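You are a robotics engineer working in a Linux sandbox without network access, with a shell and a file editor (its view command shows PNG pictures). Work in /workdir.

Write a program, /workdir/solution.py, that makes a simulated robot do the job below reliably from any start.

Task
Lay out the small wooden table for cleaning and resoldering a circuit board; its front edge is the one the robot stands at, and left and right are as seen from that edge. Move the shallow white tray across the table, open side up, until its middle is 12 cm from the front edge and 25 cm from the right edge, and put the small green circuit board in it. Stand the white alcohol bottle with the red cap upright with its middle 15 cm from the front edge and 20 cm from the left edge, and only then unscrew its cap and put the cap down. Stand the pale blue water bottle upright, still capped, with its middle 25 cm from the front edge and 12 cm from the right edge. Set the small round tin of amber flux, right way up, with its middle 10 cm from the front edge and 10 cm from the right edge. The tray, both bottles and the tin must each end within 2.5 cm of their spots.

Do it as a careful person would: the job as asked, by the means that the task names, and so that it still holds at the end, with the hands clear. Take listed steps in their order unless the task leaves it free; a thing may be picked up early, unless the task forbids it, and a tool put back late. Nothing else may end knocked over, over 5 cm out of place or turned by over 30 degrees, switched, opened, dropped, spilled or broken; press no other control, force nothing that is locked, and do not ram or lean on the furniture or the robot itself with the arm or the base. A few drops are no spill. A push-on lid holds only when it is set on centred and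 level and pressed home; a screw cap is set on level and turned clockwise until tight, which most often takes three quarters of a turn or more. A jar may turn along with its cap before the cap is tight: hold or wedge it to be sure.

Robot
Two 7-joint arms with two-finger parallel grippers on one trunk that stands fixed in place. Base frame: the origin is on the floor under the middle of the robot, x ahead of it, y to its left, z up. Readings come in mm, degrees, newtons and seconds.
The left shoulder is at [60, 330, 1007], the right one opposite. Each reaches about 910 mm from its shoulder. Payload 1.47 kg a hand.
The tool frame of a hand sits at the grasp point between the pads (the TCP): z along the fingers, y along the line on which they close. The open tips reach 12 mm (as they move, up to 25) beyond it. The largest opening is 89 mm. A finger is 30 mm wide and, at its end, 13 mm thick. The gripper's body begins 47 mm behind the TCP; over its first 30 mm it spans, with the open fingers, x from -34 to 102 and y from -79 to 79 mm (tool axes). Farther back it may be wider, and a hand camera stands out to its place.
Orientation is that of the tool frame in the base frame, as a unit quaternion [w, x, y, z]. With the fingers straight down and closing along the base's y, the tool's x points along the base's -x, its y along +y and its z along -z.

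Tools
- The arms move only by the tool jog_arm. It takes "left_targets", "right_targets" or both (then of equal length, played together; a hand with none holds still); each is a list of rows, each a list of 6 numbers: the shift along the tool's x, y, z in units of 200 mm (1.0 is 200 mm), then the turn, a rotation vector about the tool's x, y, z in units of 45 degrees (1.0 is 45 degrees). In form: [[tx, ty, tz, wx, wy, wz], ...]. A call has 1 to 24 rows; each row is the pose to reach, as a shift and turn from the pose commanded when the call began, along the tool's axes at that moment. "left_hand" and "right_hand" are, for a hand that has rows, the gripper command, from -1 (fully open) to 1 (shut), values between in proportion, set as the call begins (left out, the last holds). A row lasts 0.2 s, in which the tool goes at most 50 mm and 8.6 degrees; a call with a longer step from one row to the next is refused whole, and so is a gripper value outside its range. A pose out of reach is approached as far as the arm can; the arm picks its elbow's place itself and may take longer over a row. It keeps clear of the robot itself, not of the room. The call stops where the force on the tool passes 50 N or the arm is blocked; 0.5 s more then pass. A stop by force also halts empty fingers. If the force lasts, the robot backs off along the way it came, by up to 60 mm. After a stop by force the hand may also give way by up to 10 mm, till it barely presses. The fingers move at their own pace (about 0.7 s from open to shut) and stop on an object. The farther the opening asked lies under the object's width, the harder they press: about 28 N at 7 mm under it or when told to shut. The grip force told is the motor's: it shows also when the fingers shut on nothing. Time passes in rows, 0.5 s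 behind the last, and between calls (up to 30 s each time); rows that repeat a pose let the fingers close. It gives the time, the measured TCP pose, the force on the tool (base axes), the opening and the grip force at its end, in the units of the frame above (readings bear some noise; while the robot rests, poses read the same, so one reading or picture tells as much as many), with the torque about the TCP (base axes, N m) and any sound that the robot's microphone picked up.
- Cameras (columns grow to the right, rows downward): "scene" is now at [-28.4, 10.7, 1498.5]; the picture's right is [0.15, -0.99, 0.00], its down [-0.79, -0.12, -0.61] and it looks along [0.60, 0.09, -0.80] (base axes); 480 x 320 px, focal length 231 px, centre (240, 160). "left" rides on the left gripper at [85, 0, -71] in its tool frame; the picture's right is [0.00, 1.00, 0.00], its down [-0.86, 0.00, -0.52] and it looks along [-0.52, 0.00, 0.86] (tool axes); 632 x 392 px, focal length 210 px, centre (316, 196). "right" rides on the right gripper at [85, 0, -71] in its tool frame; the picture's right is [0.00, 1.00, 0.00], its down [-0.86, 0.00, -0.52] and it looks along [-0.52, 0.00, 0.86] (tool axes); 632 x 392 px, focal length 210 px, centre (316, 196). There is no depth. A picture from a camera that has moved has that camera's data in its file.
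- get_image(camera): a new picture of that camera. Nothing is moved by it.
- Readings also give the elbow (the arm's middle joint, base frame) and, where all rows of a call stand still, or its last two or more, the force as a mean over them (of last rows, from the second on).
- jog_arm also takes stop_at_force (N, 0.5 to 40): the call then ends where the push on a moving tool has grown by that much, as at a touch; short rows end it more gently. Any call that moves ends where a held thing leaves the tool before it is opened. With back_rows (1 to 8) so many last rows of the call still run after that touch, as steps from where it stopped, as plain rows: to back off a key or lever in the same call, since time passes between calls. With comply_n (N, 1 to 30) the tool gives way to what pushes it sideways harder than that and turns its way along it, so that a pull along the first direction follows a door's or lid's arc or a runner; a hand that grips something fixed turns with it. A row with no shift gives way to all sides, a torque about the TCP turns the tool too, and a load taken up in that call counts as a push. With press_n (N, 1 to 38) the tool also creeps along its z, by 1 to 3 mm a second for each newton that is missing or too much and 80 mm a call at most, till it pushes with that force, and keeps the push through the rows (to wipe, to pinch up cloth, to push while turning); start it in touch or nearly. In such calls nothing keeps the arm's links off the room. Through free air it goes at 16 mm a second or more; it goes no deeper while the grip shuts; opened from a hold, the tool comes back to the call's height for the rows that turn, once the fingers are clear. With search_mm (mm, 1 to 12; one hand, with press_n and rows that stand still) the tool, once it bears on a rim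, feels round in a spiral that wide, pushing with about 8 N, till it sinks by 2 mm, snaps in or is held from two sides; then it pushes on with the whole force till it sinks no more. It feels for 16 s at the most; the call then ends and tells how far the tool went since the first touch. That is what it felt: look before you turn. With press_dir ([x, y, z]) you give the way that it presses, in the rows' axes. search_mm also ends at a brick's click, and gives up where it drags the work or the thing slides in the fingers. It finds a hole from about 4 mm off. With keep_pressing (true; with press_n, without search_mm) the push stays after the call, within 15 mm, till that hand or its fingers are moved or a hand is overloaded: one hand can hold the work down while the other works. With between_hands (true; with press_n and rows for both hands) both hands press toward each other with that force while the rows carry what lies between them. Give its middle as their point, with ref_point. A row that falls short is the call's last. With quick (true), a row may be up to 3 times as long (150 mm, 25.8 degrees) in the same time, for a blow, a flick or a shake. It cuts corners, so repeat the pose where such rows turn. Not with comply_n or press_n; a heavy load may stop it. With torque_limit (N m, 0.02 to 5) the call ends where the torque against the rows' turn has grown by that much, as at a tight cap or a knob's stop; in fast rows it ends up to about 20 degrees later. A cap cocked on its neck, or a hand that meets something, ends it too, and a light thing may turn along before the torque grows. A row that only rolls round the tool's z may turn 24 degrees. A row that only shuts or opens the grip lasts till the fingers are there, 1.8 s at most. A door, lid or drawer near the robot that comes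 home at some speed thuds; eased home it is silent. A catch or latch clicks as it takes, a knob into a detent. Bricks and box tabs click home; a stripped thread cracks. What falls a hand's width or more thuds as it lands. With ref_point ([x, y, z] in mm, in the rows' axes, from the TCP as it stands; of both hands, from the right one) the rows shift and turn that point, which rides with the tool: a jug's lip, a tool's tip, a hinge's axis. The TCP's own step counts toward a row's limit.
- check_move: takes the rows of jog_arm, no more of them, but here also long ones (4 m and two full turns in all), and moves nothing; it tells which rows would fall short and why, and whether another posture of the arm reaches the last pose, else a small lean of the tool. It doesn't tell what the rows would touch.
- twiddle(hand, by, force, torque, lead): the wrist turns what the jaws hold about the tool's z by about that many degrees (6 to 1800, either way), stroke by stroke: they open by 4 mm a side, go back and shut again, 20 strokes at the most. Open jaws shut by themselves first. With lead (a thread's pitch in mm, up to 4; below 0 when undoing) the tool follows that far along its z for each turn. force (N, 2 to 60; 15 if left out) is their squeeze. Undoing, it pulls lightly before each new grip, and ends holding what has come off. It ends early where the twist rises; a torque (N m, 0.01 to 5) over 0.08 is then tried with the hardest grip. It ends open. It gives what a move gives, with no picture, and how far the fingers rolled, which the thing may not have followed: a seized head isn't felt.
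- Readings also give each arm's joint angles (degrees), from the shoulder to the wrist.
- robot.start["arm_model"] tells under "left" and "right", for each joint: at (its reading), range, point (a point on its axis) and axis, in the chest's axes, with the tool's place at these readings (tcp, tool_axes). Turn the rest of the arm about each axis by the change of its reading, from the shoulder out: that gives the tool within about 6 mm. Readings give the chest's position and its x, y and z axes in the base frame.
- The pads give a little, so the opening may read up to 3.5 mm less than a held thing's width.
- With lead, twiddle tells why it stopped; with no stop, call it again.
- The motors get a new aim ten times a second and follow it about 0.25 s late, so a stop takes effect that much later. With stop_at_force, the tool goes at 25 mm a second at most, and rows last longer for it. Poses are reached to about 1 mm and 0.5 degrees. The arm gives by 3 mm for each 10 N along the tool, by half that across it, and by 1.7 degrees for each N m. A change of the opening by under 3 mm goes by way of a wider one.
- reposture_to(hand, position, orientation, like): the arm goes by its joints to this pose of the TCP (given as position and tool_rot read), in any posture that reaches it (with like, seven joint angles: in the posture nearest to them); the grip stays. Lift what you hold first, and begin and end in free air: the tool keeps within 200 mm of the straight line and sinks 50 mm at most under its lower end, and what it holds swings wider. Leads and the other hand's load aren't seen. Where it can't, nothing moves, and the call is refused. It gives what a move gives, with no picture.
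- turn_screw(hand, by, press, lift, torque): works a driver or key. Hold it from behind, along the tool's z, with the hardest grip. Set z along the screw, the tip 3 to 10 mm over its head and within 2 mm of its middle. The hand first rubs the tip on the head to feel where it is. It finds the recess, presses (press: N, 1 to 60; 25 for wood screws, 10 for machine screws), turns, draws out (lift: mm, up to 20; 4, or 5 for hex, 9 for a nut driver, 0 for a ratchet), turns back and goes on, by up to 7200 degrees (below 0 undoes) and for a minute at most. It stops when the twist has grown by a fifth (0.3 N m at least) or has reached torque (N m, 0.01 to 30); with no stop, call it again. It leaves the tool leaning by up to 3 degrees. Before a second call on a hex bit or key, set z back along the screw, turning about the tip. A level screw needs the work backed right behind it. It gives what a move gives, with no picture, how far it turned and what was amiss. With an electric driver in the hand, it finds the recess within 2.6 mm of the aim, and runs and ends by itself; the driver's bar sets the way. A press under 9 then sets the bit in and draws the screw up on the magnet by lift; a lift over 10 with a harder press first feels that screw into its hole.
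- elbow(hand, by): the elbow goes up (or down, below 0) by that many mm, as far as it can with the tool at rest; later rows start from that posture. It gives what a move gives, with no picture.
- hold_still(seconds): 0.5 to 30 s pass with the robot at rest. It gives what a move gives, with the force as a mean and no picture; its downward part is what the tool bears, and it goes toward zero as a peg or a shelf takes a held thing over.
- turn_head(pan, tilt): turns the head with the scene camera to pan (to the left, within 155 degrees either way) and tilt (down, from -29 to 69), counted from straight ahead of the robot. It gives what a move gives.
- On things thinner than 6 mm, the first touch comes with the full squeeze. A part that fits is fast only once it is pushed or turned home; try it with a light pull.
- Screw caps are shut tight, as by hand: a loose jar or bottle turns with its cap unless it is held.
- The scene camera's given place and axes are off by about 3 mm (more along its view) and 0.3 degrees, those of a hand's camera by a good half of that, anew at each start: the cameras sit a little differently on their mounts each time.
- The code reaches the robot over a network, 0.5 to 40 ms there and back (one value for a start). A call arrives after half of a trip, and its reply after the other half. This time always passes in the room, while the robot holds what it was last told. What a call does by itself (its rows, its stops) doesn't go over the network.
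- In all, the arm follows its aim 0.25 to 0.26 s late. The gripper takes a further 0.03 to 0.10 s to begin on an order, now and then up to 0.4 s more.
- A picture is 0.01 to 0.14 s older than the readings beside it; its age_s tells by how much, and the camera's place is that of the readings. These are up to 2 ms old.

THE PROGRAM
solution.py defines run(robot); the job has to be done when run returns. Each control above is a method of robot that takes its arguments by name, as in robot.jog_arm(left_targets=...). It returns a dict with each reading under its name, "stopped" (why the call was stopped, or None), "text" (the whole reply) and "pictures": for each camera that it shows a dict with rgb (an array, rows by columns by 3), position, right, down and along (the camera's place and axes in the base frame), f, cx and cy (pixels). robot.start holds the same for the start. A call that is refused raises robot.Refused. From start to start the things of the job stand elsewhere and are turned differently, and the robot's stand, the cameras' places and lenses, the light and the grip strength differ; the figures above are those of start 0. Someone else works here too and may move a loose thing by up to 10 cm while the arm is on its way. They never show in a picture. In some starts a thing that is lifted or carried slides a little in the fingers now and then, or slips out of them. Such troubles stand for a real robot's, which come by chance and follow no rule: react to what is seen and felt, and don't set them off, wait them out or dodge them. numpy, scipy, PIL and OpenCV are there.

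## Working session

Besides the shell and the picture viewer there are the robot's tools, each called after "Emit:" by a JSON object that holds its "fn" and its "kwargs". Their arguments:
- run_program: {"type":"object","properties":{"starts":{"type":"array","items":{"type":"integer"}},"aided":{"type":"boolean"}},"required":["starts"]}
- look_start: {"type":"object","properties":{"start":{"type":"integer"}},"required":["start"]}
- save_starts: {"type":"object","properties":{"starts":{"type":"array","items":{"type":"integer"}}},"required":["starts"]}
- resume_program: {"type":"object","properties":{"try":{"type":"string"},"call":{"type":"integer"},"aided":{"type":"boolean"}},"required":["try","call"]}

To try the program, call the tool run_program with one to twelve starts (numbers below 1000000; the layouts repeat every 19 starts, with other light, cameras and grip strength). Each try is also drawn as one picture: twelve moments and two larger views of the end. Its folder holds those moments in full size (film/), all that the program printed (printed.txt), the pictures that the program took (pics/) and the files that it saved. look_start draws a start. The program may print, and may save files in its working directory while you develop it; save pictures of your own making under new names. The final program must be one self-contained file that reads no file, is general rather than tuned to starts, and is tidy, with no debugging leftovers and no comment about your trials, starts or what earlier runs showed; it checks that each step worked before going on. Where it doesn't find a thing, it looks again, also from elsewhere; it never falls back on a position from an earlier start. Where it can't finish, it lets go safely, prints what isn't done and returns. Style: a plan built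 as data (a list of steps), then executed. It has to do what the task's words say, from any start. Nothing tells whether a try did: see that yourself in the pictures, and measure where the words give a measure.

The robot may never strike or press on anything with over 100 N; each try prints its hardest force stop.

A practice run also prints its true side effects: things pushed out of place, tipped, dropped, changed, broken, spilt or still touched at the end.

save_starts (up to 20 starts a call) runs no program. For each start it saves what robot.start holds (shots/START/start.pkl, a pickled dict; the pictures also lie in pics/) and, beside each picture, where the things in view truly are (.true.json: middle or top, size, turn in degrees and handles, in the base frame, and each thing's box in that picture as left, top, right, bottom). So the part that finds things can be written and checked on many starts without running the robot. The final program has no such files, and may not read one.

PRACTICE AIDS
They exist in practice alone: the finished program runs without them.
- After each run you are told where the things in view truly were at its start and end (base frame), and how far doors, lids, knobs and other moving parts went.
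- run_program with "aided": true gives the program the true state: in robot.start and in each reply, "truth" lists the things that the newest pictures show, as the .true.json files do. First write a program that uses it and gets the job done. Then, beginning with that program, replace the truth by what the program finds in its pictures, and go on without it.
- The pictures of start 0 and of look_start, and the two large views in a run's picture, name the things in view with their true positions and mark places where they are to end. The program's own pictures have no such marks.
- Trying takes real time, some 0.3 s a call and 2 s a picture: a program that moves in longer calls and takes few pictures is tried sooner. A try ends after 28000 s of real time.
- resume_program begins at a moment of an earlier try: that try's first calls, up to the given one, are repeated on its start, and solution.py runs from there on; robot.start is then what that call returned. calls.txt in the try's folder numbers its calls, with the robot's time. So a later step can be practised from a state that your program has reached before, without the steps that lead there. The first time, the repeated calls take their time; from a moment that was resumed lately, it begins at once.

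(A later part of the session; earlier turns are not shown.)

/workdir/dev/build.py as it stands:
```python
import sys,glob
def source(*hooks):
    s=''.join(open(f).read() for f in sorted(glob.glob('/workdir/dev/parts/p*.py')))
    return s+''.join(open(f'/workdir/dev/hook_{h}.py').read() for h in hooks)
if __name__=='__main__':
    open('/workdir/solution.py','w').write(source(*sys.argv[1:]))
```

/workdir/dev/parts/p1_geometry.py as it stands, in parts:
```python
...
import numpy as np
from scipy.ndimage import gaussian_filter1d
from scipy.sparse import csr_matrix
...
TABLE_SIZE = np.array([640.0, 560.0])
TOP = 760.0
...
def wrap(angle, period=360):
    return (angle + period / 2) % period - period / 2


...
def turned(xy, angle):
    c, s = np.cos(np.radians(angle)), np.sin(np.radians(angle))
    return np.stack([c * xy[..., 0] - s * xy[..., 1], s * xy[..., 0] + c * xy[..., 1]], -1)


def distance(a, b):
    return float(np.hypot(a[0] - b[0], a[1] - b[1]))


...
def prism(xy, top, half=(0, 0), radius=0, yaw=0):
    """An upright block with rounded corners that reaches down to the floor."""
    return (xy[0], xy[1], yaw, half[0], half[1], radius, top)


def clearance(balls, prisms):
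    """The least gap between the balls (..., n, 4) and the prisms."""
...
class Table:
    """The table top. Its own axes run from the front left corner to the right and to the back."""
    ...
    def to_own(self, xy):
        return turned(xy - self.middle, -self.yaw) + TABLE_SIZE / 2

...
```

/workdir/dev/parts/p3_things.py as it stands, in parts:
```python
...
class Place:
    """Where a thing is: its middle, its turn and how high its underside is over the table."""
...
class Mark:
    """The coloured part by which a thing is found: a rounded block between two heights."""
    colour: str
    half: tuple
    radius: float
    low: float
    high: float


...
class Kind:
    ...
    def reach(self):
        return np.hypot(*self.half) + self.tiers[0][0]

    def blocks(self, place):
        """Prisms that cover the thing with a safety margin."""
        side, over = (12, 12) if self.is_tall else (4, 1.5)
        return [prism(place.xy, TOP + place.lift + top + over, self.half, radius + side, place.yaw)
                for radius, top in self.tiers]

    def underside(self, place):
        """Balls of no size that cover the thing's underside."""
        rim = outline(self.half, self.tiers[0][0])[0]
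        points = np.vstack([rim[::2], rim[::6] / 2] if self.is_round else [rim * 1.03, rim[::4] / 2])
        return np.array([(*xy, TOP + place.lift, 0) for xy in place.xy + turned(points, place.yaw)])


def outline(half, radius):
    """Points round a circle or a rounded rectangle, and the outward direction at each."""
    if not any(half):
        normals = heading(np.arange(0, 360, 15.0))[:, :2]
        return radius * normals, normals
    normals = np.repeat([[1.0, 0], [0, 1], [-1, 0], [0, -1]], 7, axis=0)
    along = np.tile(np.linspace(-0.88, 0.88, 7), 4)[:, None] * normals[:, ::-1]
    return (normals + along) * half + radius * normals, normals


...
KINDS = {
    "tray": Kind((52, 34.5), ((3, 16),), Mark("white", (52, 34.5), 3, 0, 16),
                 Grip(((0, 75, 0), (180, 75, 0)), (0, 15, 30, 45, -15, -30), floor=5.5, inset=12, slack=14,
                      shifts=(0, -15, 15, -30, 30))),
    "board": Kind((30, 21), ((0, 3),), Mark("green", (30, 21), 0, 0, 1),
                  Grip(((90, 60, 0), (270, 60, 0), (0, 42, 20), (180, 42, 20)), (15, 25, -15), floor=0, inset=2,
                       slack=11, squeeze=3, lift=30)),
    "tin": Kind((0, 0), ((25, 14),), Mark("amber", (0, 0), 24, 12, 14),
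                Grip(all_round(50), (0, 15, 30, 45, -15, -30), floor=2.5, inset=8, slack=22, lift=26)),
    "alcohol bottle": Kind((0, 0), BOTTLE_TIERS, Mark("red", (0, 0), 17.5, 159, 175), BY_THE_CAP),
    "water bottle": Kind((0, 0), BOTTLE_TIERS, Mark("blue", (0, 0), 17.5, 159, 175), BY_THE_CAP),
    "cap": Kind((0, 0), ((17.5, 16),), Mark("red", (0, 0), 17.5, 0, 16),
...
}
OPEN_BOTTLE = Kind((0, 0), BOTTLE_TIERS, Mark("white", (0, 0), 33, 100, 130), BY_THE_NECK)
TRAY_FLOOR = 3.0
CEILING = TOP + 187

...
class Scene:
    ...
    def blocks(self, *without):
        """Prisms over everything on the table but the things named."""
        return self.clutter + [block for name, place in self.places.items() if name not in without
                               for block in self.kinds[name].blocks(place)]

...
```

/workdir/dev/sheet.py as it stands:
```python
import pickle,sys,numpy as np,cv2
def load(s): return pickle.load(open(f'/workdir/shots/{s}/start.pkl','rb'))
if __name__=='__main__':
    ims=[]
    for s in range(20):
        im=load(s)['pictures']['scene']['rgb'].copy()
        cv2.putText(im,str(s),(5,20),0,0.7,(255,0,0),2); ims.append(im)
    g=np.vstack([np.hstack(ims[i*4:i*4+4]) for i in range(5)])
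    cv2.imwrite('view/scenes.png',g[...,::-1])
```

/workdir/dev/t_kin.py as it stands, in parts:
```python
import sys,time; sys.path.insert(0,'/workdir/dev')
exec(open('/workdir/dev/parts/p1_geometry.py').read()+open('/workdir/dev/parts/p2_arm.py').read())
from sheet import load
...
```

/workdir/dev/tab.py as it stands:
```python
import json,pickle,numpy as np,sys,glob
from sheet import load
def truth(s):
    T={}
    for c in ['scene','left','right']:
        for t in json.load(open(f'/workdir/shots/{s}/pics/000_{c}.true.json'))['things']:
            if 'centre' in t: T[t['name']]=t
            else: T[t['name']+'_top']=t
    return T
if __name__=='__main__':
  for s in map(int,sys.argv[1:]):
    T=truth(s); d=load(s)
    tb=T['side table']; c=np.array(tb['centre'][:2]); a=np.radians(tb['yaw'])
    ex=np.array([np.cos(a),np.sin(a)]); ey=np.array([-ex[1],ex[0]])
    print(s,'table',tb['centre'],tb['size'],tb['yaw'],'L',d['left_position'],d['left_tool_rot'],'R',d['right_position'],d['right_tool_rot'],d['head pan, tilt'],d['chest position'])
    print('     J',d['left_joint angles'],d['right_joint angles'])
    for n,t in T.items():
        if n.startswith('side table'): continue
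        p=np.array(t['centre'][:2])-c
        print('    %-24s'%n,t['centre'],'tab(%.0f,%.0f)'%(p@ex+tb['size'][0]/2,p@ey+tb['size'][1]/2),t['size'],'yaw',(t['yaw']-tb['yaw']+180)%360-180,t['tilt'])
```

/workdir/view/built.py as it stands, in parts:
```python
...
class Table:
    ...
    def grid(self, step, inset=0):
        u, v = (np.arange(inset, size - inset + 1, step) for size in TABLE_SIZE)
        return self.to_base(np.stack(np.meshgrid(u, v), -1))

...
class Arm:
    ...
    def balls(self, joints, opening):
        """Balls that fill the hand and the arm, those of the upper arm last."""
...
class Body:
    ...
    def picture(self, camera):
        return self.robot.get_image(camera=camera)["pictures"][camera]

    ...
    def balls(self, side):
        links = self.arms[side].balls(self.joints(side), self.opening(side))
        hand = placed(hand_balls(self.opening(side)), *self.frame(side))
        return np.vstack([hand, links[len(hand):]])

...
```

View /workdir/view/a.png

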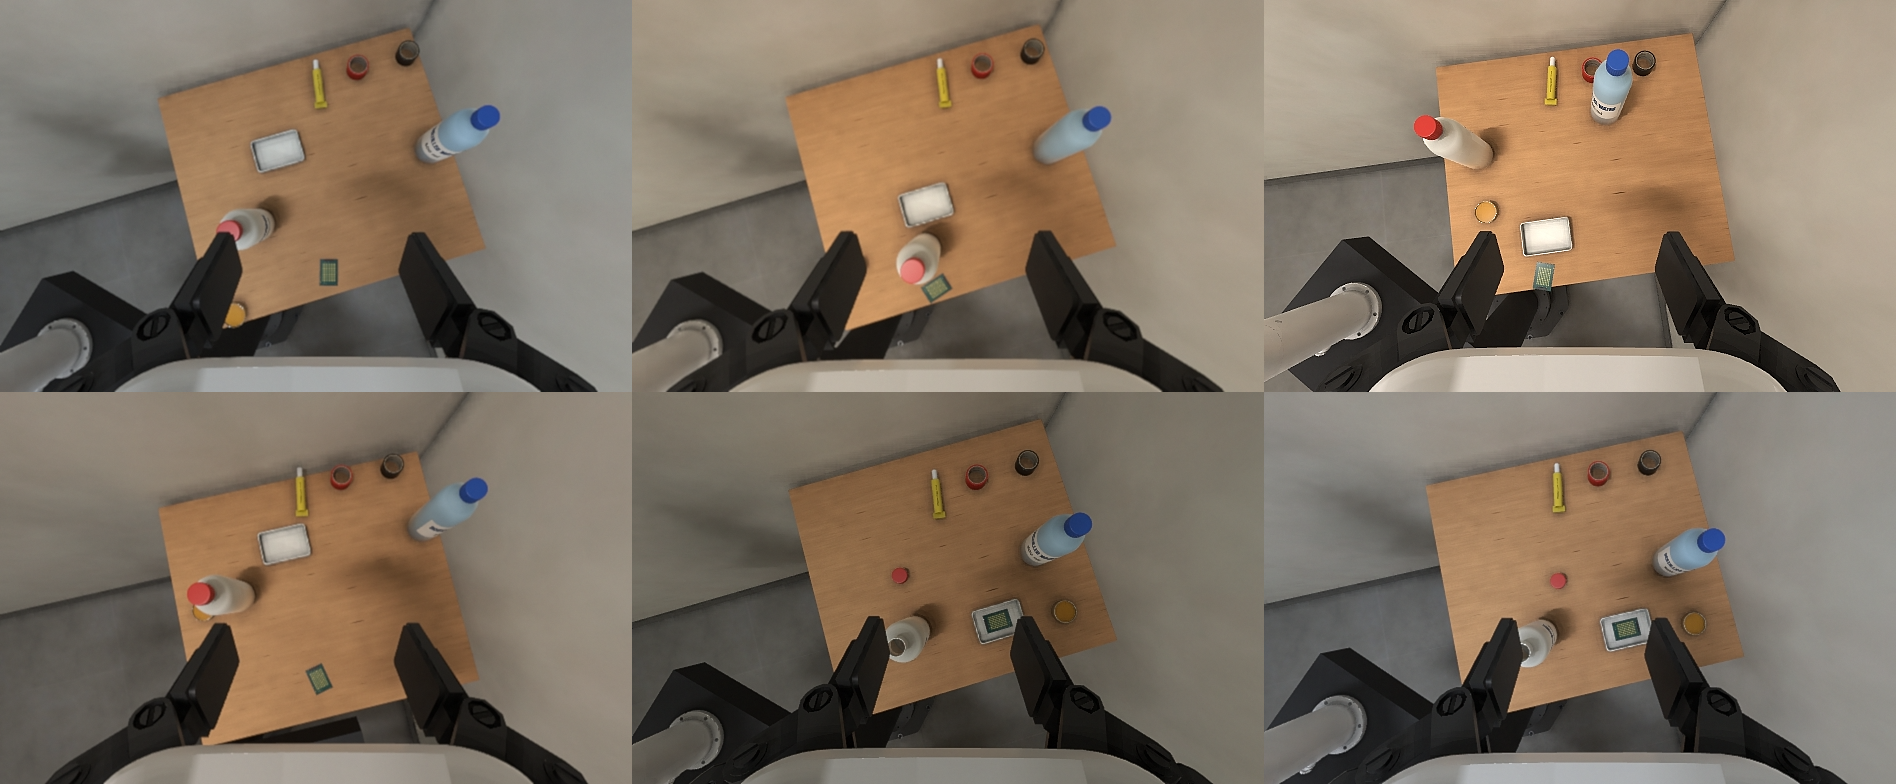

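```bash
cd /workdir && cat > dev/data.py <<'EOF'
"""logged looks with truth, for offline vision work"""
import sys,glob,pickle; sys.path.insert(0,'/workdir/dev')
import numpy as np, cv2
from build import source
G={}; exec(compile(source(),'/workdir/view/built0.py','exec'),G); open('/workdir/view/built0.py','w').write(source())
NAMES = {"parts tray": "tray", "bare logic board": "board", "flux tin": "tin", "alcohol bottle": "alcohol bottle", "distilled water bottle": "water bottle"}
class R: pass
def load(d):
    D=pickle.load(open(d+'/looks.pkl','rb')); r=R(); r.start=D['start']; body=G['Body'](r)
    t=[t for t in r.start['truth'] if t['name']=='side table' and 'centre' in t][0]
    table=G['Table'](np.array(t['centre'][:2]),t['yaw']); known={}
    for t in r.start['truth']:
        if t['name'] in NAMES and 'centre' in t: known[NAMES[t['name']]]=t
    for e in D['log']:
        e['fresh']=set()
        for c,ts in e['truth'].items():
            for t in ts:
                if t['name'] in NAMES and 'centre' in t: known[NAMES[t['name']]]=t; e['fresh'].add(NAMES[t['name']])
        e['known']=dict(known)
    return body,table,D
def decode(e):
    return {c:{**p,'rgb':cv2.imdecode(p['png'],1)} for c,p in e['pics'].items()}
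RUNS=sorted(d for d in glob.glob('/workdir/runs/*') if glob.glob(d+'/looks.pkl'))
EOF
cat > dev/stats.py <<'EOF'
from data import *
def proj(p,X):
    d=X-p['position']; z=d@p['along']; return np.stack([d@p['right']/z*p['f']+p['cx']-.5,d@p['down']/z*p['f']+p['cy']-.5],-1),z
S={}
crops={k:[] for k in ('tin','board','open','red','blue','tray')}
rng=np.random.default_rng(0)
for d in RUNS:
    body,table,D=load(d)
    for e in D['log']:
        body.now=e['now']; balls=np.vstack([body.balls(s) for s in G['SIDES']])
        for c,p in decode(e).items():
            im=np.log(cv2.GaussianBlur(p['rgb'].astype(np.float32),(0,0),0.7)+4); F=np.dstack([im[...,0]-im[...,1],im[...,1]-im[...,2],im[...,1]])
            bot=[(*e['known'][n]['centre'][:2],z,r) for n in('alcohol bottle','water bottle') for z,r in((790,40),(820,40),(850,40),(880,40),(920,22))]
            def samp(X,extra=True):
                B=np.vstack([balls,bot]) if extra else balls
                ray=X-p['position']; L=np.linalg.norm(ray,axis=1); u=ray/L[:,None]; q=B[:,:3]-p['position']; t=u@q.T
                hid=((t>25)&(t<L[:,None])&((q**2).sum(1)-t**2<(B[:,3]+4)**2)&(np.linalg.norm(q,axis=1)>B[:,3]+8)).any(1)
                uv,z=proj(p,X); ok=~hid&(z>30)&(uv>1).all(1)&(uv[:,0]<F.shape[1]-2)&(uv[:,1]<F.shape[0]-2)
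                uv=np.round(uv[ok]).astype(int); return F[uv[:,1],uv[:,0]]
            g=table.grid(10,20).reshape(-1,2); w=samp(np.c_[g,np.full(len(g),760)])
            w=w[(abs(w[:,0]-.38)<.2)&(abs(w[:,1]-.48)<.25)]
            if len(w)<20: continue
            med=np.median(w,0); S.setdefault('woodmed',[]).append(med[None]); F-=med
            S.setdefault('wood',[]).append(w[rng.choice(len(w),30)]-med)
            def disc(n,r0,r1,z):
                a=rng.uniform(0,6.28,30); r=rng.uniform(r0,r1,30); c0=e['known'][n]['centre']; lift=e['known'][n]['foot_top_z'][0]
                return np.c_[c0[0]+r*np.cos(a),c0[1]+r*np.sin(a),np.full(30,lift+z)]
            def rect(n,h,z,band):
                k=e['known'][n]; q=rng.uniform(-1,1,(200,2)); q=q[np.abs(q).max(1)>band][:30]*h
                return np.c_[np.array(k['centre'][:2])+G['turned'](q,k['yaw']),np.full(len(q),k['foot_top_z'][0]+z)]
            if c=='scene': pre='s_'
            else: pre=''
            for key,X,ex in (('tin',disc('tin',0,19,13),True),('blue',disc('water bottle',0,13,175),False),('bluebody',disc('water bottle',22,30,140),False),
                          ('open' if e['open'] else 'red',disc('alcohol bottle',0,8 if e['open'] else 13,173),False),('shoulder',disc('alcohol bottle',24,31,135),False),
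                          ('tray',rect('tray',(51,33),12,.75),True),('board',rect('board',(28,19),2,.78),True),('pads',rect('board',(18,12),2,0),True)):
                v=samp(X,ex); S.setdefault(pre+key,[]).append(v)
                if key in crops and len(v)>22 and c!='scene':
                    uv,z=proj(p,X.mean(0)); r=int({'tray':80,'open':60}.get(key,45)*p['f']/z)+1
                    cr=cv2.getRectSubPix(p['rgb'],(2*r,2*r),tuple(map(float,uv))); crops[key].append((np.median(v,0),cv2.resize(cr,(110,110))))
S={k:np.vstack(v) for k,v in S.items()}
for k,v in sorted(S.items()):
    print('%-11s %6d'%(k,len(v)),*[nm+str(np.round(np.percentile(x,[2,15,50,85,98]),2).tolist()) for nm,x in(('a',v[:,0]),('b',v[:,1]),('L',v[:,2]))])
rows=[]
for k,key in (('tin',lambda m:m[1]),('board',lambda m:-m[2]),('red',lambda m:m[0]-m[1]),('blue',lambda m:-m[1]),('tray',lambda m:m[2]),('open',lambda m:m[2])):
    c=sorted(crops[k],key=lambda x:key(x[0])); idx=[0,1,2,3,5,7,10,14,20,len(c)//4,len(c)//2,3*len(c)//4,-6,-3,-1]
    rows.append(np.hstack([c[min(i,len(c)-1)][1] for i in idx]))
cv2.imwrite('/workdir/view/a.png',np.vstack(rows)[:,:,::-1])
EOF
cd dev && export OMP_NUM_THREADS=1 OPENBLAS_NUM_THREADS=1 && time timeout 500 python3 stats.py
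```

```text
blue          4762 a[-0.83, -0.8, -0.75, -0.61, -0.25] b[-1.03, -1.01, -0.99, -0.89, -0.31] L[-1.31, -0.56, -0.43, -0.34, 0.15]
bluebody      5047 a[-0.8, -0.6, -0.44, -0.39, -0.23] b[-1.02, -0.89, -0.44, -0.39, -0.29] L[-0.79, -0.42, 0.11, 0.32, 0.44]
board        10261 a[-0.81, -0.59, -0.42, -0.29, -0.09] b[-0.36, -0.31, -0.24, -0.13, -0.04] L[-1.31, -0.75, -0.46, -0.07, 0.38]
open          2013 a[-0.28, -0.26, -0.24, -0.15, 0.24] b[-0.32, -0.28, -0.25, -0.18, -0.12] L[-1.12, -0.92, -0.68, -0.4, 0.11]
pads         10503 a[-0.51, -0.4, -0.32, -0.24, -0.19] b[-0.31, -0.14, -0.04, 0.02, 0.11] L[-0.89, -0.37, -0.13, 0.07, 0.45]
red           7642 a[0.23, 0.47, 0.76, 0.9, 0.93] b[-0.37, -0.33, -0.25, -0.22, -0.19] L[-1.64, -1.1, -0.78, -0.5, 0.0]
s_blue        4525 a[-0.75, -0.69, -0.56, -0.36, -0.27] b[-1.0, -0.97, -0.88, -0.59, -0.38] L[-0.79, -0.48, -0.41, -0.15, 0.11]
s_bluebody    5067 a[-0.73, -0.5, -0.43, -0.3, -0.16] b[-0.99, -0.73, -0.44, -0.35, -0.22] L[-0.75, -0.43, 0.13, 0.29, 0.38]
s_board       6108 a[-0.48, -0.41, -0.34, -0.22, -0.07] b[-0.33, -0.29, -0.16, -0.06, -0.01] L[-0.77, -0.53, -0.31, 0.04, 0.34]
s_open        2135 a[-0.26, -0.23, -0.19, -0.13, 0.92] b[-0.28, -0.25, -0.23, -0.19, -0.14] L[-0.88, -0.76, -0.54, -0.19, 0.12]
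s_pads        6142 a[-0.47, -0.42, -0.4, -0.37, -0.28] b[-0.26, -0.14, -0.09, -0.05, -0.03] L[-0.63, -0.4, -0.22, -0.1, 0.04]
s_red         4206 a[0.26, 0.65, 0.83, 0.9, 0.93] b[-0.26, -0.23, -0.19, -0.08, -0.02] L[-1.16, -1.01, -0.77, -0.64, -0.24]
s_shoulder    6452 a[-0.29, -0.28, -0.25, 0.17, 0.87] b[-0.33, -0.32, -0.29, -0.21, -0.1] L[-1.0, -0.51, 0.3, 0.48, 0.54]
s_tin         7051 a[0.01, 0.05, 0.07, 0.08, 0.1] b[0.21, 0.47, 0.7, 0.78, 0.82] L[-0.42, -0.14, 0.04, 0.08, 0.11]
s_tray        5902 a[-0.35, -0.29, -0.27, -0.21, -0.13] b[-0.34, -0.32, -0.3, -0.25, -0.17] L[-0.46, -0.12, 0.17, 0.32, 0.44]
shoulder     10318 a[-0.29, -0.28, -0.25, 0.18, 0.91] b[-0.34, -0.32, -0.29, -0.23, -0.14] L[-1.27, -0.4, 0.21, 0.44, 0.54]
tin          11367 a[-0.19, 0.04, 0.07, 0.08, 0.1] b[-0.26, 0.4, 0.66, 0.8, 0.87] L[-0.52, -0.22, 0.03, 0.11, 0.64]
tray          9923 a[-0.31, -0.28, -0.27, -0.24, -0.19] b[-0.34, -0.33, -0.31, -0.27, -0.21] L[-0.85, -0.35, 0.12, 0.32, 0.45]
wood         24300 a[-0.03, -0.01, 0.0, 0.02, 0.04] b[-0.04, -0.01, -0.0, 0.01, 0.07] L[-0.56, -0.19, 0.0, 0.08, 0.16]
woodmed        810 a[0.24, 0.27, 0.29, 0.33, 0.36] b[0.31, 0.34, 0.4, 0.42, 0.44] L[4.6, 4.68, 4.8, 4.9, 5.0]
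real	0m28.447s
user	0m22.964s
sys	0m2.412s
```

View /workdir/view/a.png

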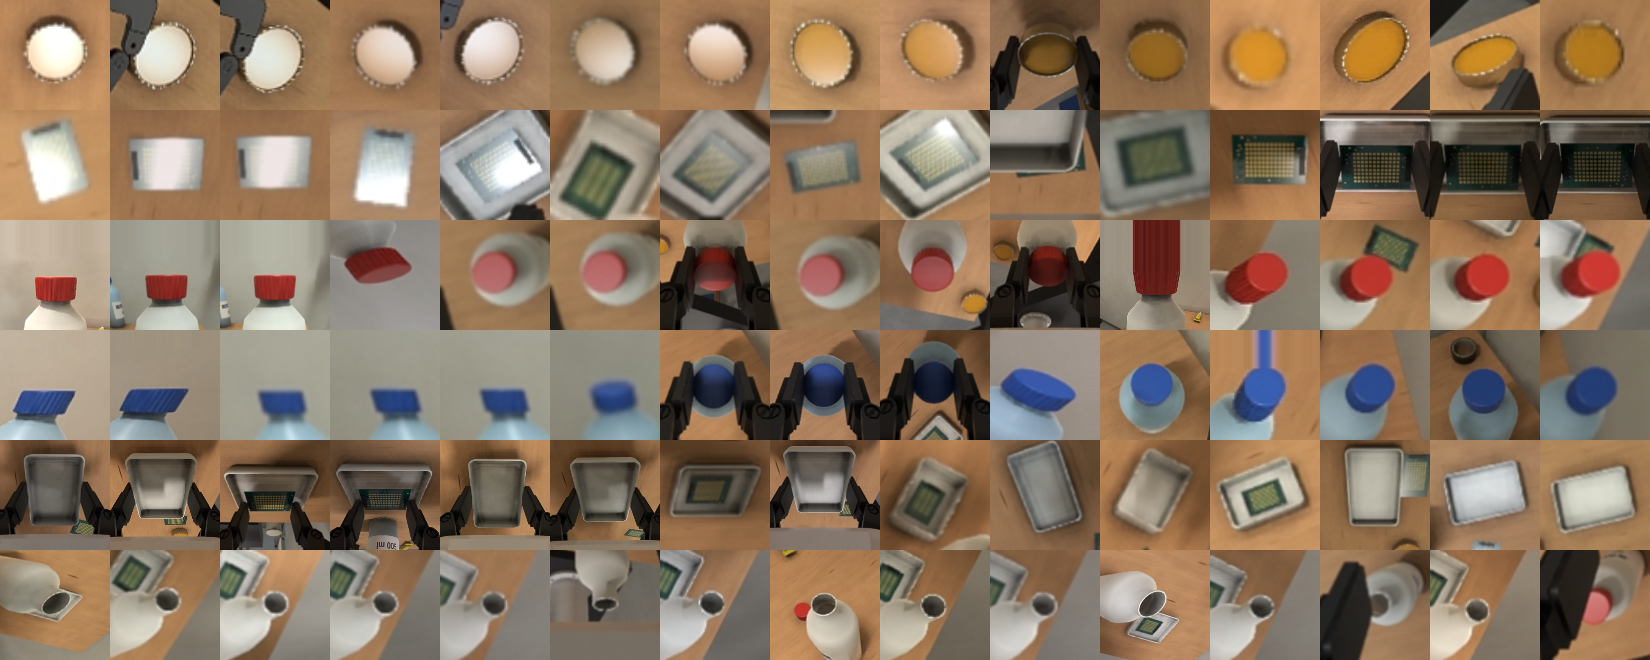

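```bash
cd /workdir && cat > dev/parts/p4_vision.py <<'EOF'
# ---------------------------------------------------------------- seeing

def ramp(values, start, end):
    return np.clip((values - start) / (end - start), 0, 1).astype(np.float32)


def colour_maps(rgb):
    """How much each pixel looks like each colour. The table's wood sets the white balance."""
    red, green, blue = cv2.split(np.log(cv2.GaussianBlur(rgb.astype(np.float32), (0, 0), 0.7) + 4))
    tones = np.stack([red - green, green - blue, green])
    wooden = tones[:, (np.abs(tones[0] - 0.35) < 0.15) & (np.abs(tones[1] - 0.42) < 0.17)]
    wood = np.median(wooden, axis=1) if wooden.shape[1] > 500 else (0.3, 0.39, 4.8)
    warm, yellow, light = tones - np.float32(wood)[:, None, None] + np.float32([0.28, 0.32, 0])[:, None, None]
    off_wood = ramp(np.hypot(warm - 0.29, (yellow - 0.34) / 1.5), 0.09, 0.23)
    grey = ramp(np.hypot(warm, yellow), 0.3, 0.12)
    return {"wood": (1 - off_wood) * ramp(light, -0.9, -0.5),
            "not wood": np.maximum(off_wood, ramp(light, 0.25, 0.45)),
            "pale": ramp(warm, 0.22, 0.08) * ramp(yellow, -0.2, -0.1) * ramp(light, -1.5, -1.1),
            "white": grey * ramp(light, -0.25, 0.15),
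            "green": ramp(yellow - warm, 0.07, 0.2) * ramp(warm, 0.2, 0.08),
            "amber": ramp(yellow, 0.42, 0.75) * ramp(warm, 0.12, 0.24),
            "red": ramp(warm - yellow, 0.2, 0.55),
            "blue": ramp(yellow, -0.24, -0.52)}


class View:
    """A picture, and how far each of its pixels is known to see."""

    def __init__(self, picture, balls):
        self.position = np.array(picture["position"], float)
        self.axes = np.array([picture["right"], picture["down"], picture["along"]], float)
        self.focal, self.centre = picture["f"], np.array([picture["cx"], picture["cy"]]) - 0.5
        self.maps = colour_maps(picture["rgb"])
        rows, columns = np.indices(picture["rgb"].shape[:2])
        rays = np.stack([columns - self.centre[0], rows - self.centre[1], np.full(rows.shape, self.focal)], -1)
        self.rays = unit(rays @ self.axes).astype(np.float32)
        self.reach = np.full(rows.shape, 5000, np.float32)
        self.hide(balls)

    def hide(self, balls):
        """Takes note that nothing behind these balls shows."""
        for middle, radius in zip(balls[:, :3] - self.position, balls[:, 3]):
            far = np.linalg.norm(middle)
            radius = 1.1 * radius + 0.012 * far
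            if far > radius + 15:
                covered = self.rays @ np.float32(middle) > np.sqrt(far ** 2 - radius ** 2)
                self.reach[covered] = np.minimum(self.reach[covered], far - radius)

    def sample(self, colours, points):
        """How much the points look like each colour, and whether they show at all."""
        own = (points - self.position) @ self.axes.T
        pixels = np.where(own[..., 2:] > 20, own[..., :2] / np.maximum(own[..., 2:], 1) * self.focal + self.centre, -9)
        where = pixels.reshape(-1, 2).T[::-1]
        shows = map_coordinates(self.reach, where, order=0).reshape(own.shape[:-1]) > np.linalg.norm(own, axis=-1)
        return np.array([map_coordinates(self.maps[colour], where, order=1).reshape(shows.shape)
                         for colour in colours]), shows

    def grain(self, points):
        """How many mm a pixel covers at the points."""
        return np.linalg.norm(points - self.position, axis=-1) / self.focal

    def contrast(self, mark, lift, guesses, depths):
        """For each colour and each guess of (x, y, yaw): the step in colour along the mark's outline, and how
        much of the outline shows."""
        rim, normals = (turned(part, guesses[:, 2:]) for part in outline(mark.half, mark.radius))
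        rim = rim + guesses[:, None, :2]
        is_near = ((self.position[:2] - rim) * normals).sum(-1) > 0
        points = np.dstack([rim, TOP + lift + np.where(is_near, mark.low, mark.high)])
        rays, normals = unit(points - self.position), np.pad(normals, ((0, 0), (0, 0), (0, 1)))
        outward = unit(normals - rays * (rays * normals).sum(-1, keepdims=True))
        steps = np.hypot(np.reshape(depths, (-1, 1, 1)), self.grain(points))[..., None] * outward
        inner, inner_shows = self.sample(mark.colours, points - steps)
        outer, outer_shows = self.sample(mark.colours, points + steps)
        shows = inner_shows & outer_shows
        return ((inner - outer) * shows).mean((1, 3)), shows.mean((0, 2))


@dataclass(frozen=True)
class Match:
    """How well a mark fits the pictures at a place."""
    guess: np.ndarray
    score: float        # over all pictures, in the colour that fits each best
    proof: float        # in the picture where its own colour fits best


def scores(views, mark, lift, guesses, depths):
    """How well each guess fits all pictures together, the sharper ones counting for more."""
    total = weight = 0
    for view in views:
        steps, shows = view.contrast(mark, lift, guesses, depths)
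        sharpness = view.grain(np.c_[guesses[:, :2], np.full(len(guesses), TOP + lift + mark.high)]) ** -2
        total, weight = total + sharpness * steps.max(0), weight + sharpness * shows
    return total / (weight + 0.004)


def refine(views, mark, lift, guess, sizes):
    """The best fit near a guess, in ever finer steps."""
    spin = np.degrees(1 / max(mark.half)) if any(mark.half) else 0
    moves = np.unique(np.array(list(product(range(-2, 3), repeat=3))) * (1, 1, spin), axis=0)
    for size in sizes:
        guesses = guess + size * moves
        fits = scores(views, mark, lift, guesses, (size, 2.2 * size))
        guess = guesses[np.argmax(fits - 0.002 * np.linalg.norm(moves / (1, 1, spin or 1), axis=1))]
    depths = (sizes[0], 2 * sizes[0])
    proofs = [steps[0, 0] / max(shows[0], 0.7)
              for steps, shows in (view.contrast(mark, lift, guess[None], depths) for view in views)]
    return Match(guess, scores(views, mark, lift, guess[None], depths)[0], max(proofs))


def search(views, mark, lift, spots, yaws, sizes):
    """The best fit of a mark anywhere among the spots."""
    guesses = np.array([(*xy, yaw) for xy in spots for yaw in yaws])
    fits = scores(views, replace(mark, colours=mark.colours[:1]), lift, guesses, (2 * sizes[0],))
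    return refine(views, mark, lift, guesses[np.argmax(fits)], sizes)


def shown_in(views, colour, points):
    """For each picture and point: whether it shows there in this colour, and whether it shows at all."""
    likeness, shows = map(np.array, zip(*(view.sample([colour], points) for view in views)))
    return (likeness[:, 0] > 0.5) & shows, shows


def find_table(views):
    """The table, or None. Its front edge is the long one that is nearer to the robot."""
    spots = np.mgrid[-300:1400:20, -1200:1200:20].reshape(2, -1).T
    wooden, shows = shown_in(views, "wood", np.c_[spots, np.full(len(spots), TOP)])
    spots = spots[shows.any(0) & (wooden == shows).all(0)]
    if len(spots) < 100:
        return None
    middles = np.median(spots, axis=0) + np.mgrid[-210:211:30, -210:211:30].reshape(2, -1).T
    match = search(views, TABLE_MARK, 0, middles, range(0, 180, 6), (16, 8, 4, 2, 1))
    table = Table(match.guess[:2], match.guess[2])
    return table if table.to_own(np.zeros(2))[1] < TABLE_SIZE[1] / 2 else replace(table, yaw=table.yaw - 180)


def locate(views, table, kind, known):
    """Where a thing is, or None if the pictures don't show; `known` is its last place, if any."""
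    mark, lift, sizes = kind.mark, known.lift if known else 0.0, (4, 2, 1, 0.5)
    best = refine(views, mark, lift, np.array([*known.xy, known.yaw]), sizes) if known else None
    if best is None or best.score < 0.7:
        spots = table.grid(7).reshape(-1, 2)
        middles = np.c_[spots, np.full(len(spots), TOP + lift + mark.high)]
        spots = spots[shown_in(views, mark.colours[0], middles)[0].any(0)]
        if len(spots):
            match = search(views, mark, lift, spots, [0] if kind.is_round else range(0, 180, 15), sizes)
            if min(match.score, match.proof) > max(0.5, best.score + 0.1 if best else 0):
                best = match
    if best is None or best.score < 0.4:
        return None
    yaw = known.yaw + wrap(best.guess[2] - known.yaw, 180) if known else best.guess[2]
    return Place(best.guess[:2], yaw, lift)


def find_clutter(views, scene):
    """Prisms over whatever else lies on the table."""
    spots = scene.table.grid(5, inset=15)
    points = np.pad(spots, ((0, 0), (0, 0), (0, 1)), constant_values=TOP + 8)
    odd, shows = shown_in(views, "not wood", points)
    balls = np.pad(points, ((0, 0), (0, 0), (0, 1)))[:, :, None]
    known = [block for name, place in scene.places.items() for block in scene.kinds[name].blocks(place)]
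    mask = shows.any(0) & (odd == shows).all(0) & (clearance(balls, known) > 12)
    mask = cv2.morphologyEx(mask.astype(np.uint8), cv2.MORPH_OPEN, np.ones((2, 2), np.uint8))
    count, labels = cv2.connectedComponents(cv2.dilate(mask, np.ones((3, 3), np.uint8)))
    boxes = [cv2.minAreaRect(np.float32(spots[labels == label])) for label in range(1, count)]
    return [prism(middle, TOP + 40, np.divide(size, 2), 4, yaw) for middle, size, yaw in boxes]


EOF
python3 - <<'EOF'
p='dev/parts/p1_geometry.py'; s=open(p).read()
s=s.replace("from scipy.ndimage import gaussian_filter1d","from scipy.ndimage import gaussian_filter1d, map_coordinates")
s=s.replace('''def distance(a, b):''','''def unit(vectors):
    return vectors / (np.linalg.norm(vectors, axis=-1, keepdims=True) + 1e-9)


def distance(a, b):''')
open(p,'w').write(s)
p='dev/parts/p3_things.py'; s=open(p).read()
s=s.replace('''    colour: str
    half: tuple
    radius: float''','''    colours: tuple          # its own, then what it may look like under glare
    half: tuple
    radius: float''')
s=s.replace('Mark("white", (52','Mark(("pale",), (52').replace('Mark("green",','Mark(("green", "not wood"),').replace('Mark("amber",','Mark(("amber", "not wood"),').replace('Mark("red",','Mark(("red",),').replace('Mark("blue",','Mark(("blue",),').replace('Mark("white", (0','Mark(("white",), (0')
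s=s.replace("TRAY_FLOOR = 3.0\n",'TABLE_MARK = Mark(("wood",), tuple(TABLE_SIZE / 2), 0, 0, 0)\nTRAY_FLOOR = 3.0\n')
s=s.replace('''    normals = np.repeat([[1.0, 0], [0, 1], [-1, 0], [0, -1]], 7, axis=0)
    along = np.tile(np.linspace(-0.88, 0.88, 7), 4)[:, None] * normals[:, ::-1]''','''    count = 7 if max(half) < 100 else 20
    normals = np.repeat([[1.0, 0], [0, 1], [-1, 0], [0, -1]], count, axis=0)
    along = np.tile(np.linspace(-0.85, 0.85, count), 4)[:, None] * normals[:, ::-1]''')
s=s.replace('''    def underside(self, place):''','''    def balls(self, place):
        """Balls that fill a bottle, to tell what it hides."""
        return np.array([(*place.xy, TOP + place.lift + z, radius)
                         for z, radius in ((25, 34), (55, 34), (85, 34), (115, 34), (145, 20), (166, 18))])

    def underside(self, place):''')
open(p,'w').write(s)
EOF
cat > dev/ev_table.py <<'EOF'
from data import *
from sheet import load as lstart
from tab import truth
import time
for n in range(20):
    r=R(); r.start=lstart(n); body=G['Body'](r); balls=np.vstack([body.balls(s) for s in G['SIDES']])
    t0=time.time(); views=[G['View'](p,balls) for p in r.start['pictures'].values()]; t1=time.time()
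    T=G['find_table'](views); t=truth(n)['side table']
    print(n,np.round(T.middle-t['centre'][:2],1),round(G['wrap'](T.yaw-t['yaw']),1),'%.1f %.1f'%(t1-t0,time.time()-t1),end=' | ' if n%2==0 else '\n')
for d in RUNS:
    body,table,D=load(d); e=D['log'][0]; body.now=e['now']; balls=np.vstack([body.balls(s) for s in G['SIDES']])
    views=[G['View'](p,balls) for p in decode(e).values()]; T=G['find_table'](views)
    print(d[-10:],np.round(T.middle-table.middle,1),round(G['wrap'](T.yaw-table.yaw),2),end=' | ')
EOF
cd dev; export OMP_NUM_THREADS=1 OPENBLAS_NUM_THREADS=1; time timeout 500 python3 ev_table.py
```

```text
0 [-1. -1.] -0.0 0.5 2.2 | 1 [-5.  1.] -0.0 0.4 2.2
2 [-4.  4.] 0.0 0.4 2.0 | 3 [1. 2.] -0.1 0.4 2.2
4 [-2.  2.] 0.1 0.4 2.2 | 5 [0. 2.] -0.2 0.4 1.9
6 [-4. -2.] 0.1 0.4 2.2 | 7 [-2. -1.] -0.0 0.5 2.2
8 [3. 2.] 0.1 0.4 2.3 | 9 [-1. -2.] 0.1 0.4 2.1
10 [-4. -2.] 0.2 0.4 2.4 | 11 [588. 240.] -94.7 0.4 2.3
12 [0. 2.] 0.2 0.4 2.3 | 13 [-5.  0.] -0.1 0.4 1.7
14 [1. 0.] -0.1 0.3 1.9 | 15 [0. 0.] 0.7 0.4 2.0
16 [-3.  0.] -0.0 0.4 2.6 | 17 [-1.  1.] 0.0 0.4 2.3
18 [-1.  1.] -0.1 0.4 2.4 | 19 [-4.  3.] 0.2 0.4 2.2
012_start0 [-2.  0.] 0.31 | 12_start15 [-2.  1.] -0.18 | 014_start1 [ 0. -2.] 0.14 | 14_start12 [1. 1.] 0.22 | 14_start15 [-3.  2.] -0.18 | 14_start16 [0. 0.] 0.14 | 014_start2 [-2.  3.] 0.04 | 014_start3 [-1.  4.] 0.14 | 014_start4 [1. 0.] -0.04 | 014_start5 [-2.  4.] 0.67 | 014_start6 [-1.  3.] 0.14 | 014_start7 [-2.  4.] 0.31 | 014_start8 [-1.  5.] 0.04 | 014_start9 [-2.  1.] 0.22 | 
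real	1m29.228s
user	1m18.232s
sys	0m8.398s
```

```bash
cd /workdir; ls; ls dev dev/parts; wc -l dev/parts/*; cat dev/build.py; cat dev/parts/p1_geometry.py
```

```text
dev
pics
runs
shots
solution.py
start0
view
dev:
build.py
data.py
ev_table.py
explore_hold.py
geo1.py
head.py
hook_oracle.py
hook_trace.py
kin0.py
logs.py
mini.py
mock.py
mont.py
parts
rect.py
sheet.py
stats.py
t_kin.py
tab.py
zoom.py

dev/parts:
p1_geometry.py
p2_arm.py
p3_things.py
p4_vision.py
p5_plan.py
p6_job.py
  159 dev/parts/p1_geometry.py
  125 dev/parts/p2_arm.py
  162 dev/parts/p3_things.py
  167 dev/parts/p4_vision.py
  301 dev/parts/p5_plan.py
  466 dev/parts/p6_job.py
 1380 total
import sys,glob
def source(*hooks):
    s=''.join(open(f).read() for f in sorted(glob.glob('/workdir/dev/parts/p*.py')))
    return s+''.join(open(f'/workdir/dev/hook_{h}.py').read() for h in hooks)
if __name__=='__main__':
    open('/workdir/solution.py','w').write(source(*sys.argv[1:]))
"""Lay out a small table for cleaning and resoldering a circuit board.

All places are in the robot's base frame, in mm and degrees. A hand's pose is the array
(x, y, z, azimuth, lean): the camera side of the hand faces the azimuth, the fingers lean
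that way from straight down, and they close along a level line.
"""
from dataclasses import dataclass, replace
from itertools import islice, product

import cv2
import numpy as np
from scipy.ndimage import gaussian_filter1d, map_coordinates
from scipy.sparse import csr_matrix
from scipy.sparse.csgraph import dijkstra
from scipy.spatial.transform import Rotation

SIDES = ("left", "right")
OTHER = {"left": "right", "right": "left"}
UP = np.array([0.0, 0.0, 1.0])
TABLE_SIZE = np.array([640.0, 560.0])
TOP = 760.0
FULL_OPENING = 88.9


# ---------------------------------------------------------------- geometry

def wrap(angle, period=360):
    return (angle + period / 2) % period - period / 2


def heading(angle):
    """The level unit vector, or vectors, at this azimuth."""
    a = np.radians(angle)
    return np.stack([np.cos(a), np.sin(a), np.zeros_like(a)], -1)


def bearing(vector):
    return np.degrees(np.arctan2(vector[..., 1], vector[..., 0]))


def turned(xy, angle):
    c, s = np.cos(np.radians(angle)), np.sin(np.radians(angle))
    return np.stack([c * xy[..., 0] - s * xy[..., 1], s * xy[..., 0] + c * xy[..., 1]], -1)


def unit(vectors):
    return vectors / (np.linalg.norm(vectors, axis=-1, keepdims=True) + 1e-9)


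def distance(a, b):
    return float(np.hypot(a[0] - b[0], a[1] - b[1]))


def tool_axes(pose):
    """The tool's x, y and z axes as columns, for one pose or many."""
    out, lean = heading(pose[..., 3]), np.radians(pose[..., 4])[..., None]
    x = out * np.cos(lean) + UP * np.sin(lean)
    z = out * np.sin(lean) - UP * np.cos(lean)
    return np.stack([x, heading(pose[..., 3] - 90), z], -1)


def shifted(pose, by):
    return pose + np.array([*by, 0, 0, 0][:5])


def raised(pose, by):
    return shifted(pose, by * UP)


def backed_off(pose, by):
    return shifted(pose, -by * tool_axes(pose)[:, 2])


def facing(pose, azimuth):
    """The same pose, its azimuth counted within half a turn of the one given."""
    return np.array([*pose[:3], azimuth + wrap(pose[3] - azimuth), pose[4]])


def subdivide(corners, step=20.0, turn=6.0):
    """Poses in small steps along the line through the corners, without the first one."""
    poses = []
    for a, b in zip(corners, corners[1:]):
        count = max(np.linalg.norm((b - a)[:3]) / step, np.linalg.norm((b - a)[3:]) / turn, 1)
        poses.extend(np.linspace(a, b, int(np.ceil(count)) + 1)[1:])
    return np.array(poses)


def resample(corners, step, turn):
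    """Poses evenly spaced along a line of many corners, without the first one."""
    gaps = np.diff(corners, axis=0)
    lengths = np.maximum(np.linalg.norm(gaps[:, :3], axis=1) / step, np.linalg.norm(gaps[:, 3:], axis=1) / turn)
    marks = np.cumsum([0, *lengths])
    even = np.linspace(0, marks[-1], int(marks[-1]) + 2)[1:]
    return np.stack([np.interp(even, marks, column) for column in np.transpose(corners)], -1)


def prism(xy, top, half=(0, 0), radius=0, yaw=0):
    """An upright block with rounded corners that reaches down to the floor."""
    return (xy[0], xy[1], yaw, half[0], half[1], radius, top)


def clearance(balls, prisms):
    """The least gap between the balls (..., n, 4) and the prisms."""
    x, y, z, size = np.ascontiguousarray(np.moveaxis(balls, -1, 0), np.float32)
    least = np.full_like(x, 999)
    for at_x, at_y, yaw, half_x, half_y, radius, top in np.array(prisms, np.float32):
        a, b, over = x - at_x, y - at_y, z - top
        if half_x or half_y:
            c, s = np.cos(np.radians(yaw)), np.sin(np.radians(yaw))
            side = corner_gap(np.abs(c * a + s * b) - half_x, np.abs(c * b - s * a) - half_y)
        else:
            side = np.sqrt(a * a + b * b)
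        np.minimum(least, corner_gap(side - radius, over), out=least)
    return (least - size).min(-1)


def corner_gap(a, b):
    """The signed distance from a right-angled corner, given those from its two faces."""
    return np.sqrt(np.maximum(a, 0) ** 2 + np.maximum(b, 0) ** 2) + np.minimum(np.maximum(a, b), 0)


def gap_between(balls, others):
    """The least gap between the balls (..., n, 4) and the other balls (m, 4)."""
    a, b = balls[..., :3], others[:, :3]
    squares = (a ** 2).sum(-1)[..., None] + (b ** 2).sum(-1) - 2 * a @ b.T
    return (np.sqrt(np.maximum(squares, 0)) - balls[..., 3:] - others[:, 3]).min((-1, -2))


@dataclass(frozen=True)
class Table:
    """The table top. Its own axes run from the front left corner to the right and to the back."""
    middle: np.ndarray
    yaw: float

    def to_base(self, uv):
        return self.middle + turned(np.asarray(uv, float) - TABLE_SIZE / 2, self.yaw)

    def to_own(self, xy):
        return turned(xy - self.middle, -self.yaw) + TABLE_SIZE / 2

    def inset(self, xy):
        """How far inside the nearest edge a place lies."""
        uv = self.to_own(xy)
        return np.minimum(uv, TABLE_SIZE - uv).min(-1)

    def grid(self, step, inset=0):
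        u, v = (np.arange(inset, size - inset + 1, step) for size in TABLE_SIZE)
        return self.to_base(np.stack(np.meshgrid(u, v), -1))

    def block(self, top):
        return prism(self.middle, top, TABLE_SIZE / 2, yaw=self.yaw)

    def walls(self):
        """The walls that stand just behind the table and to its right."""
        width, depth = TABLE_SIZE
        return [prism(self.to_base(uv), 3000, half, yaw=self.yaw)
                for uv, half in (((0, depth + 105), (2000, 100)), ((width + 115, 0), (100, 2000)))]
```

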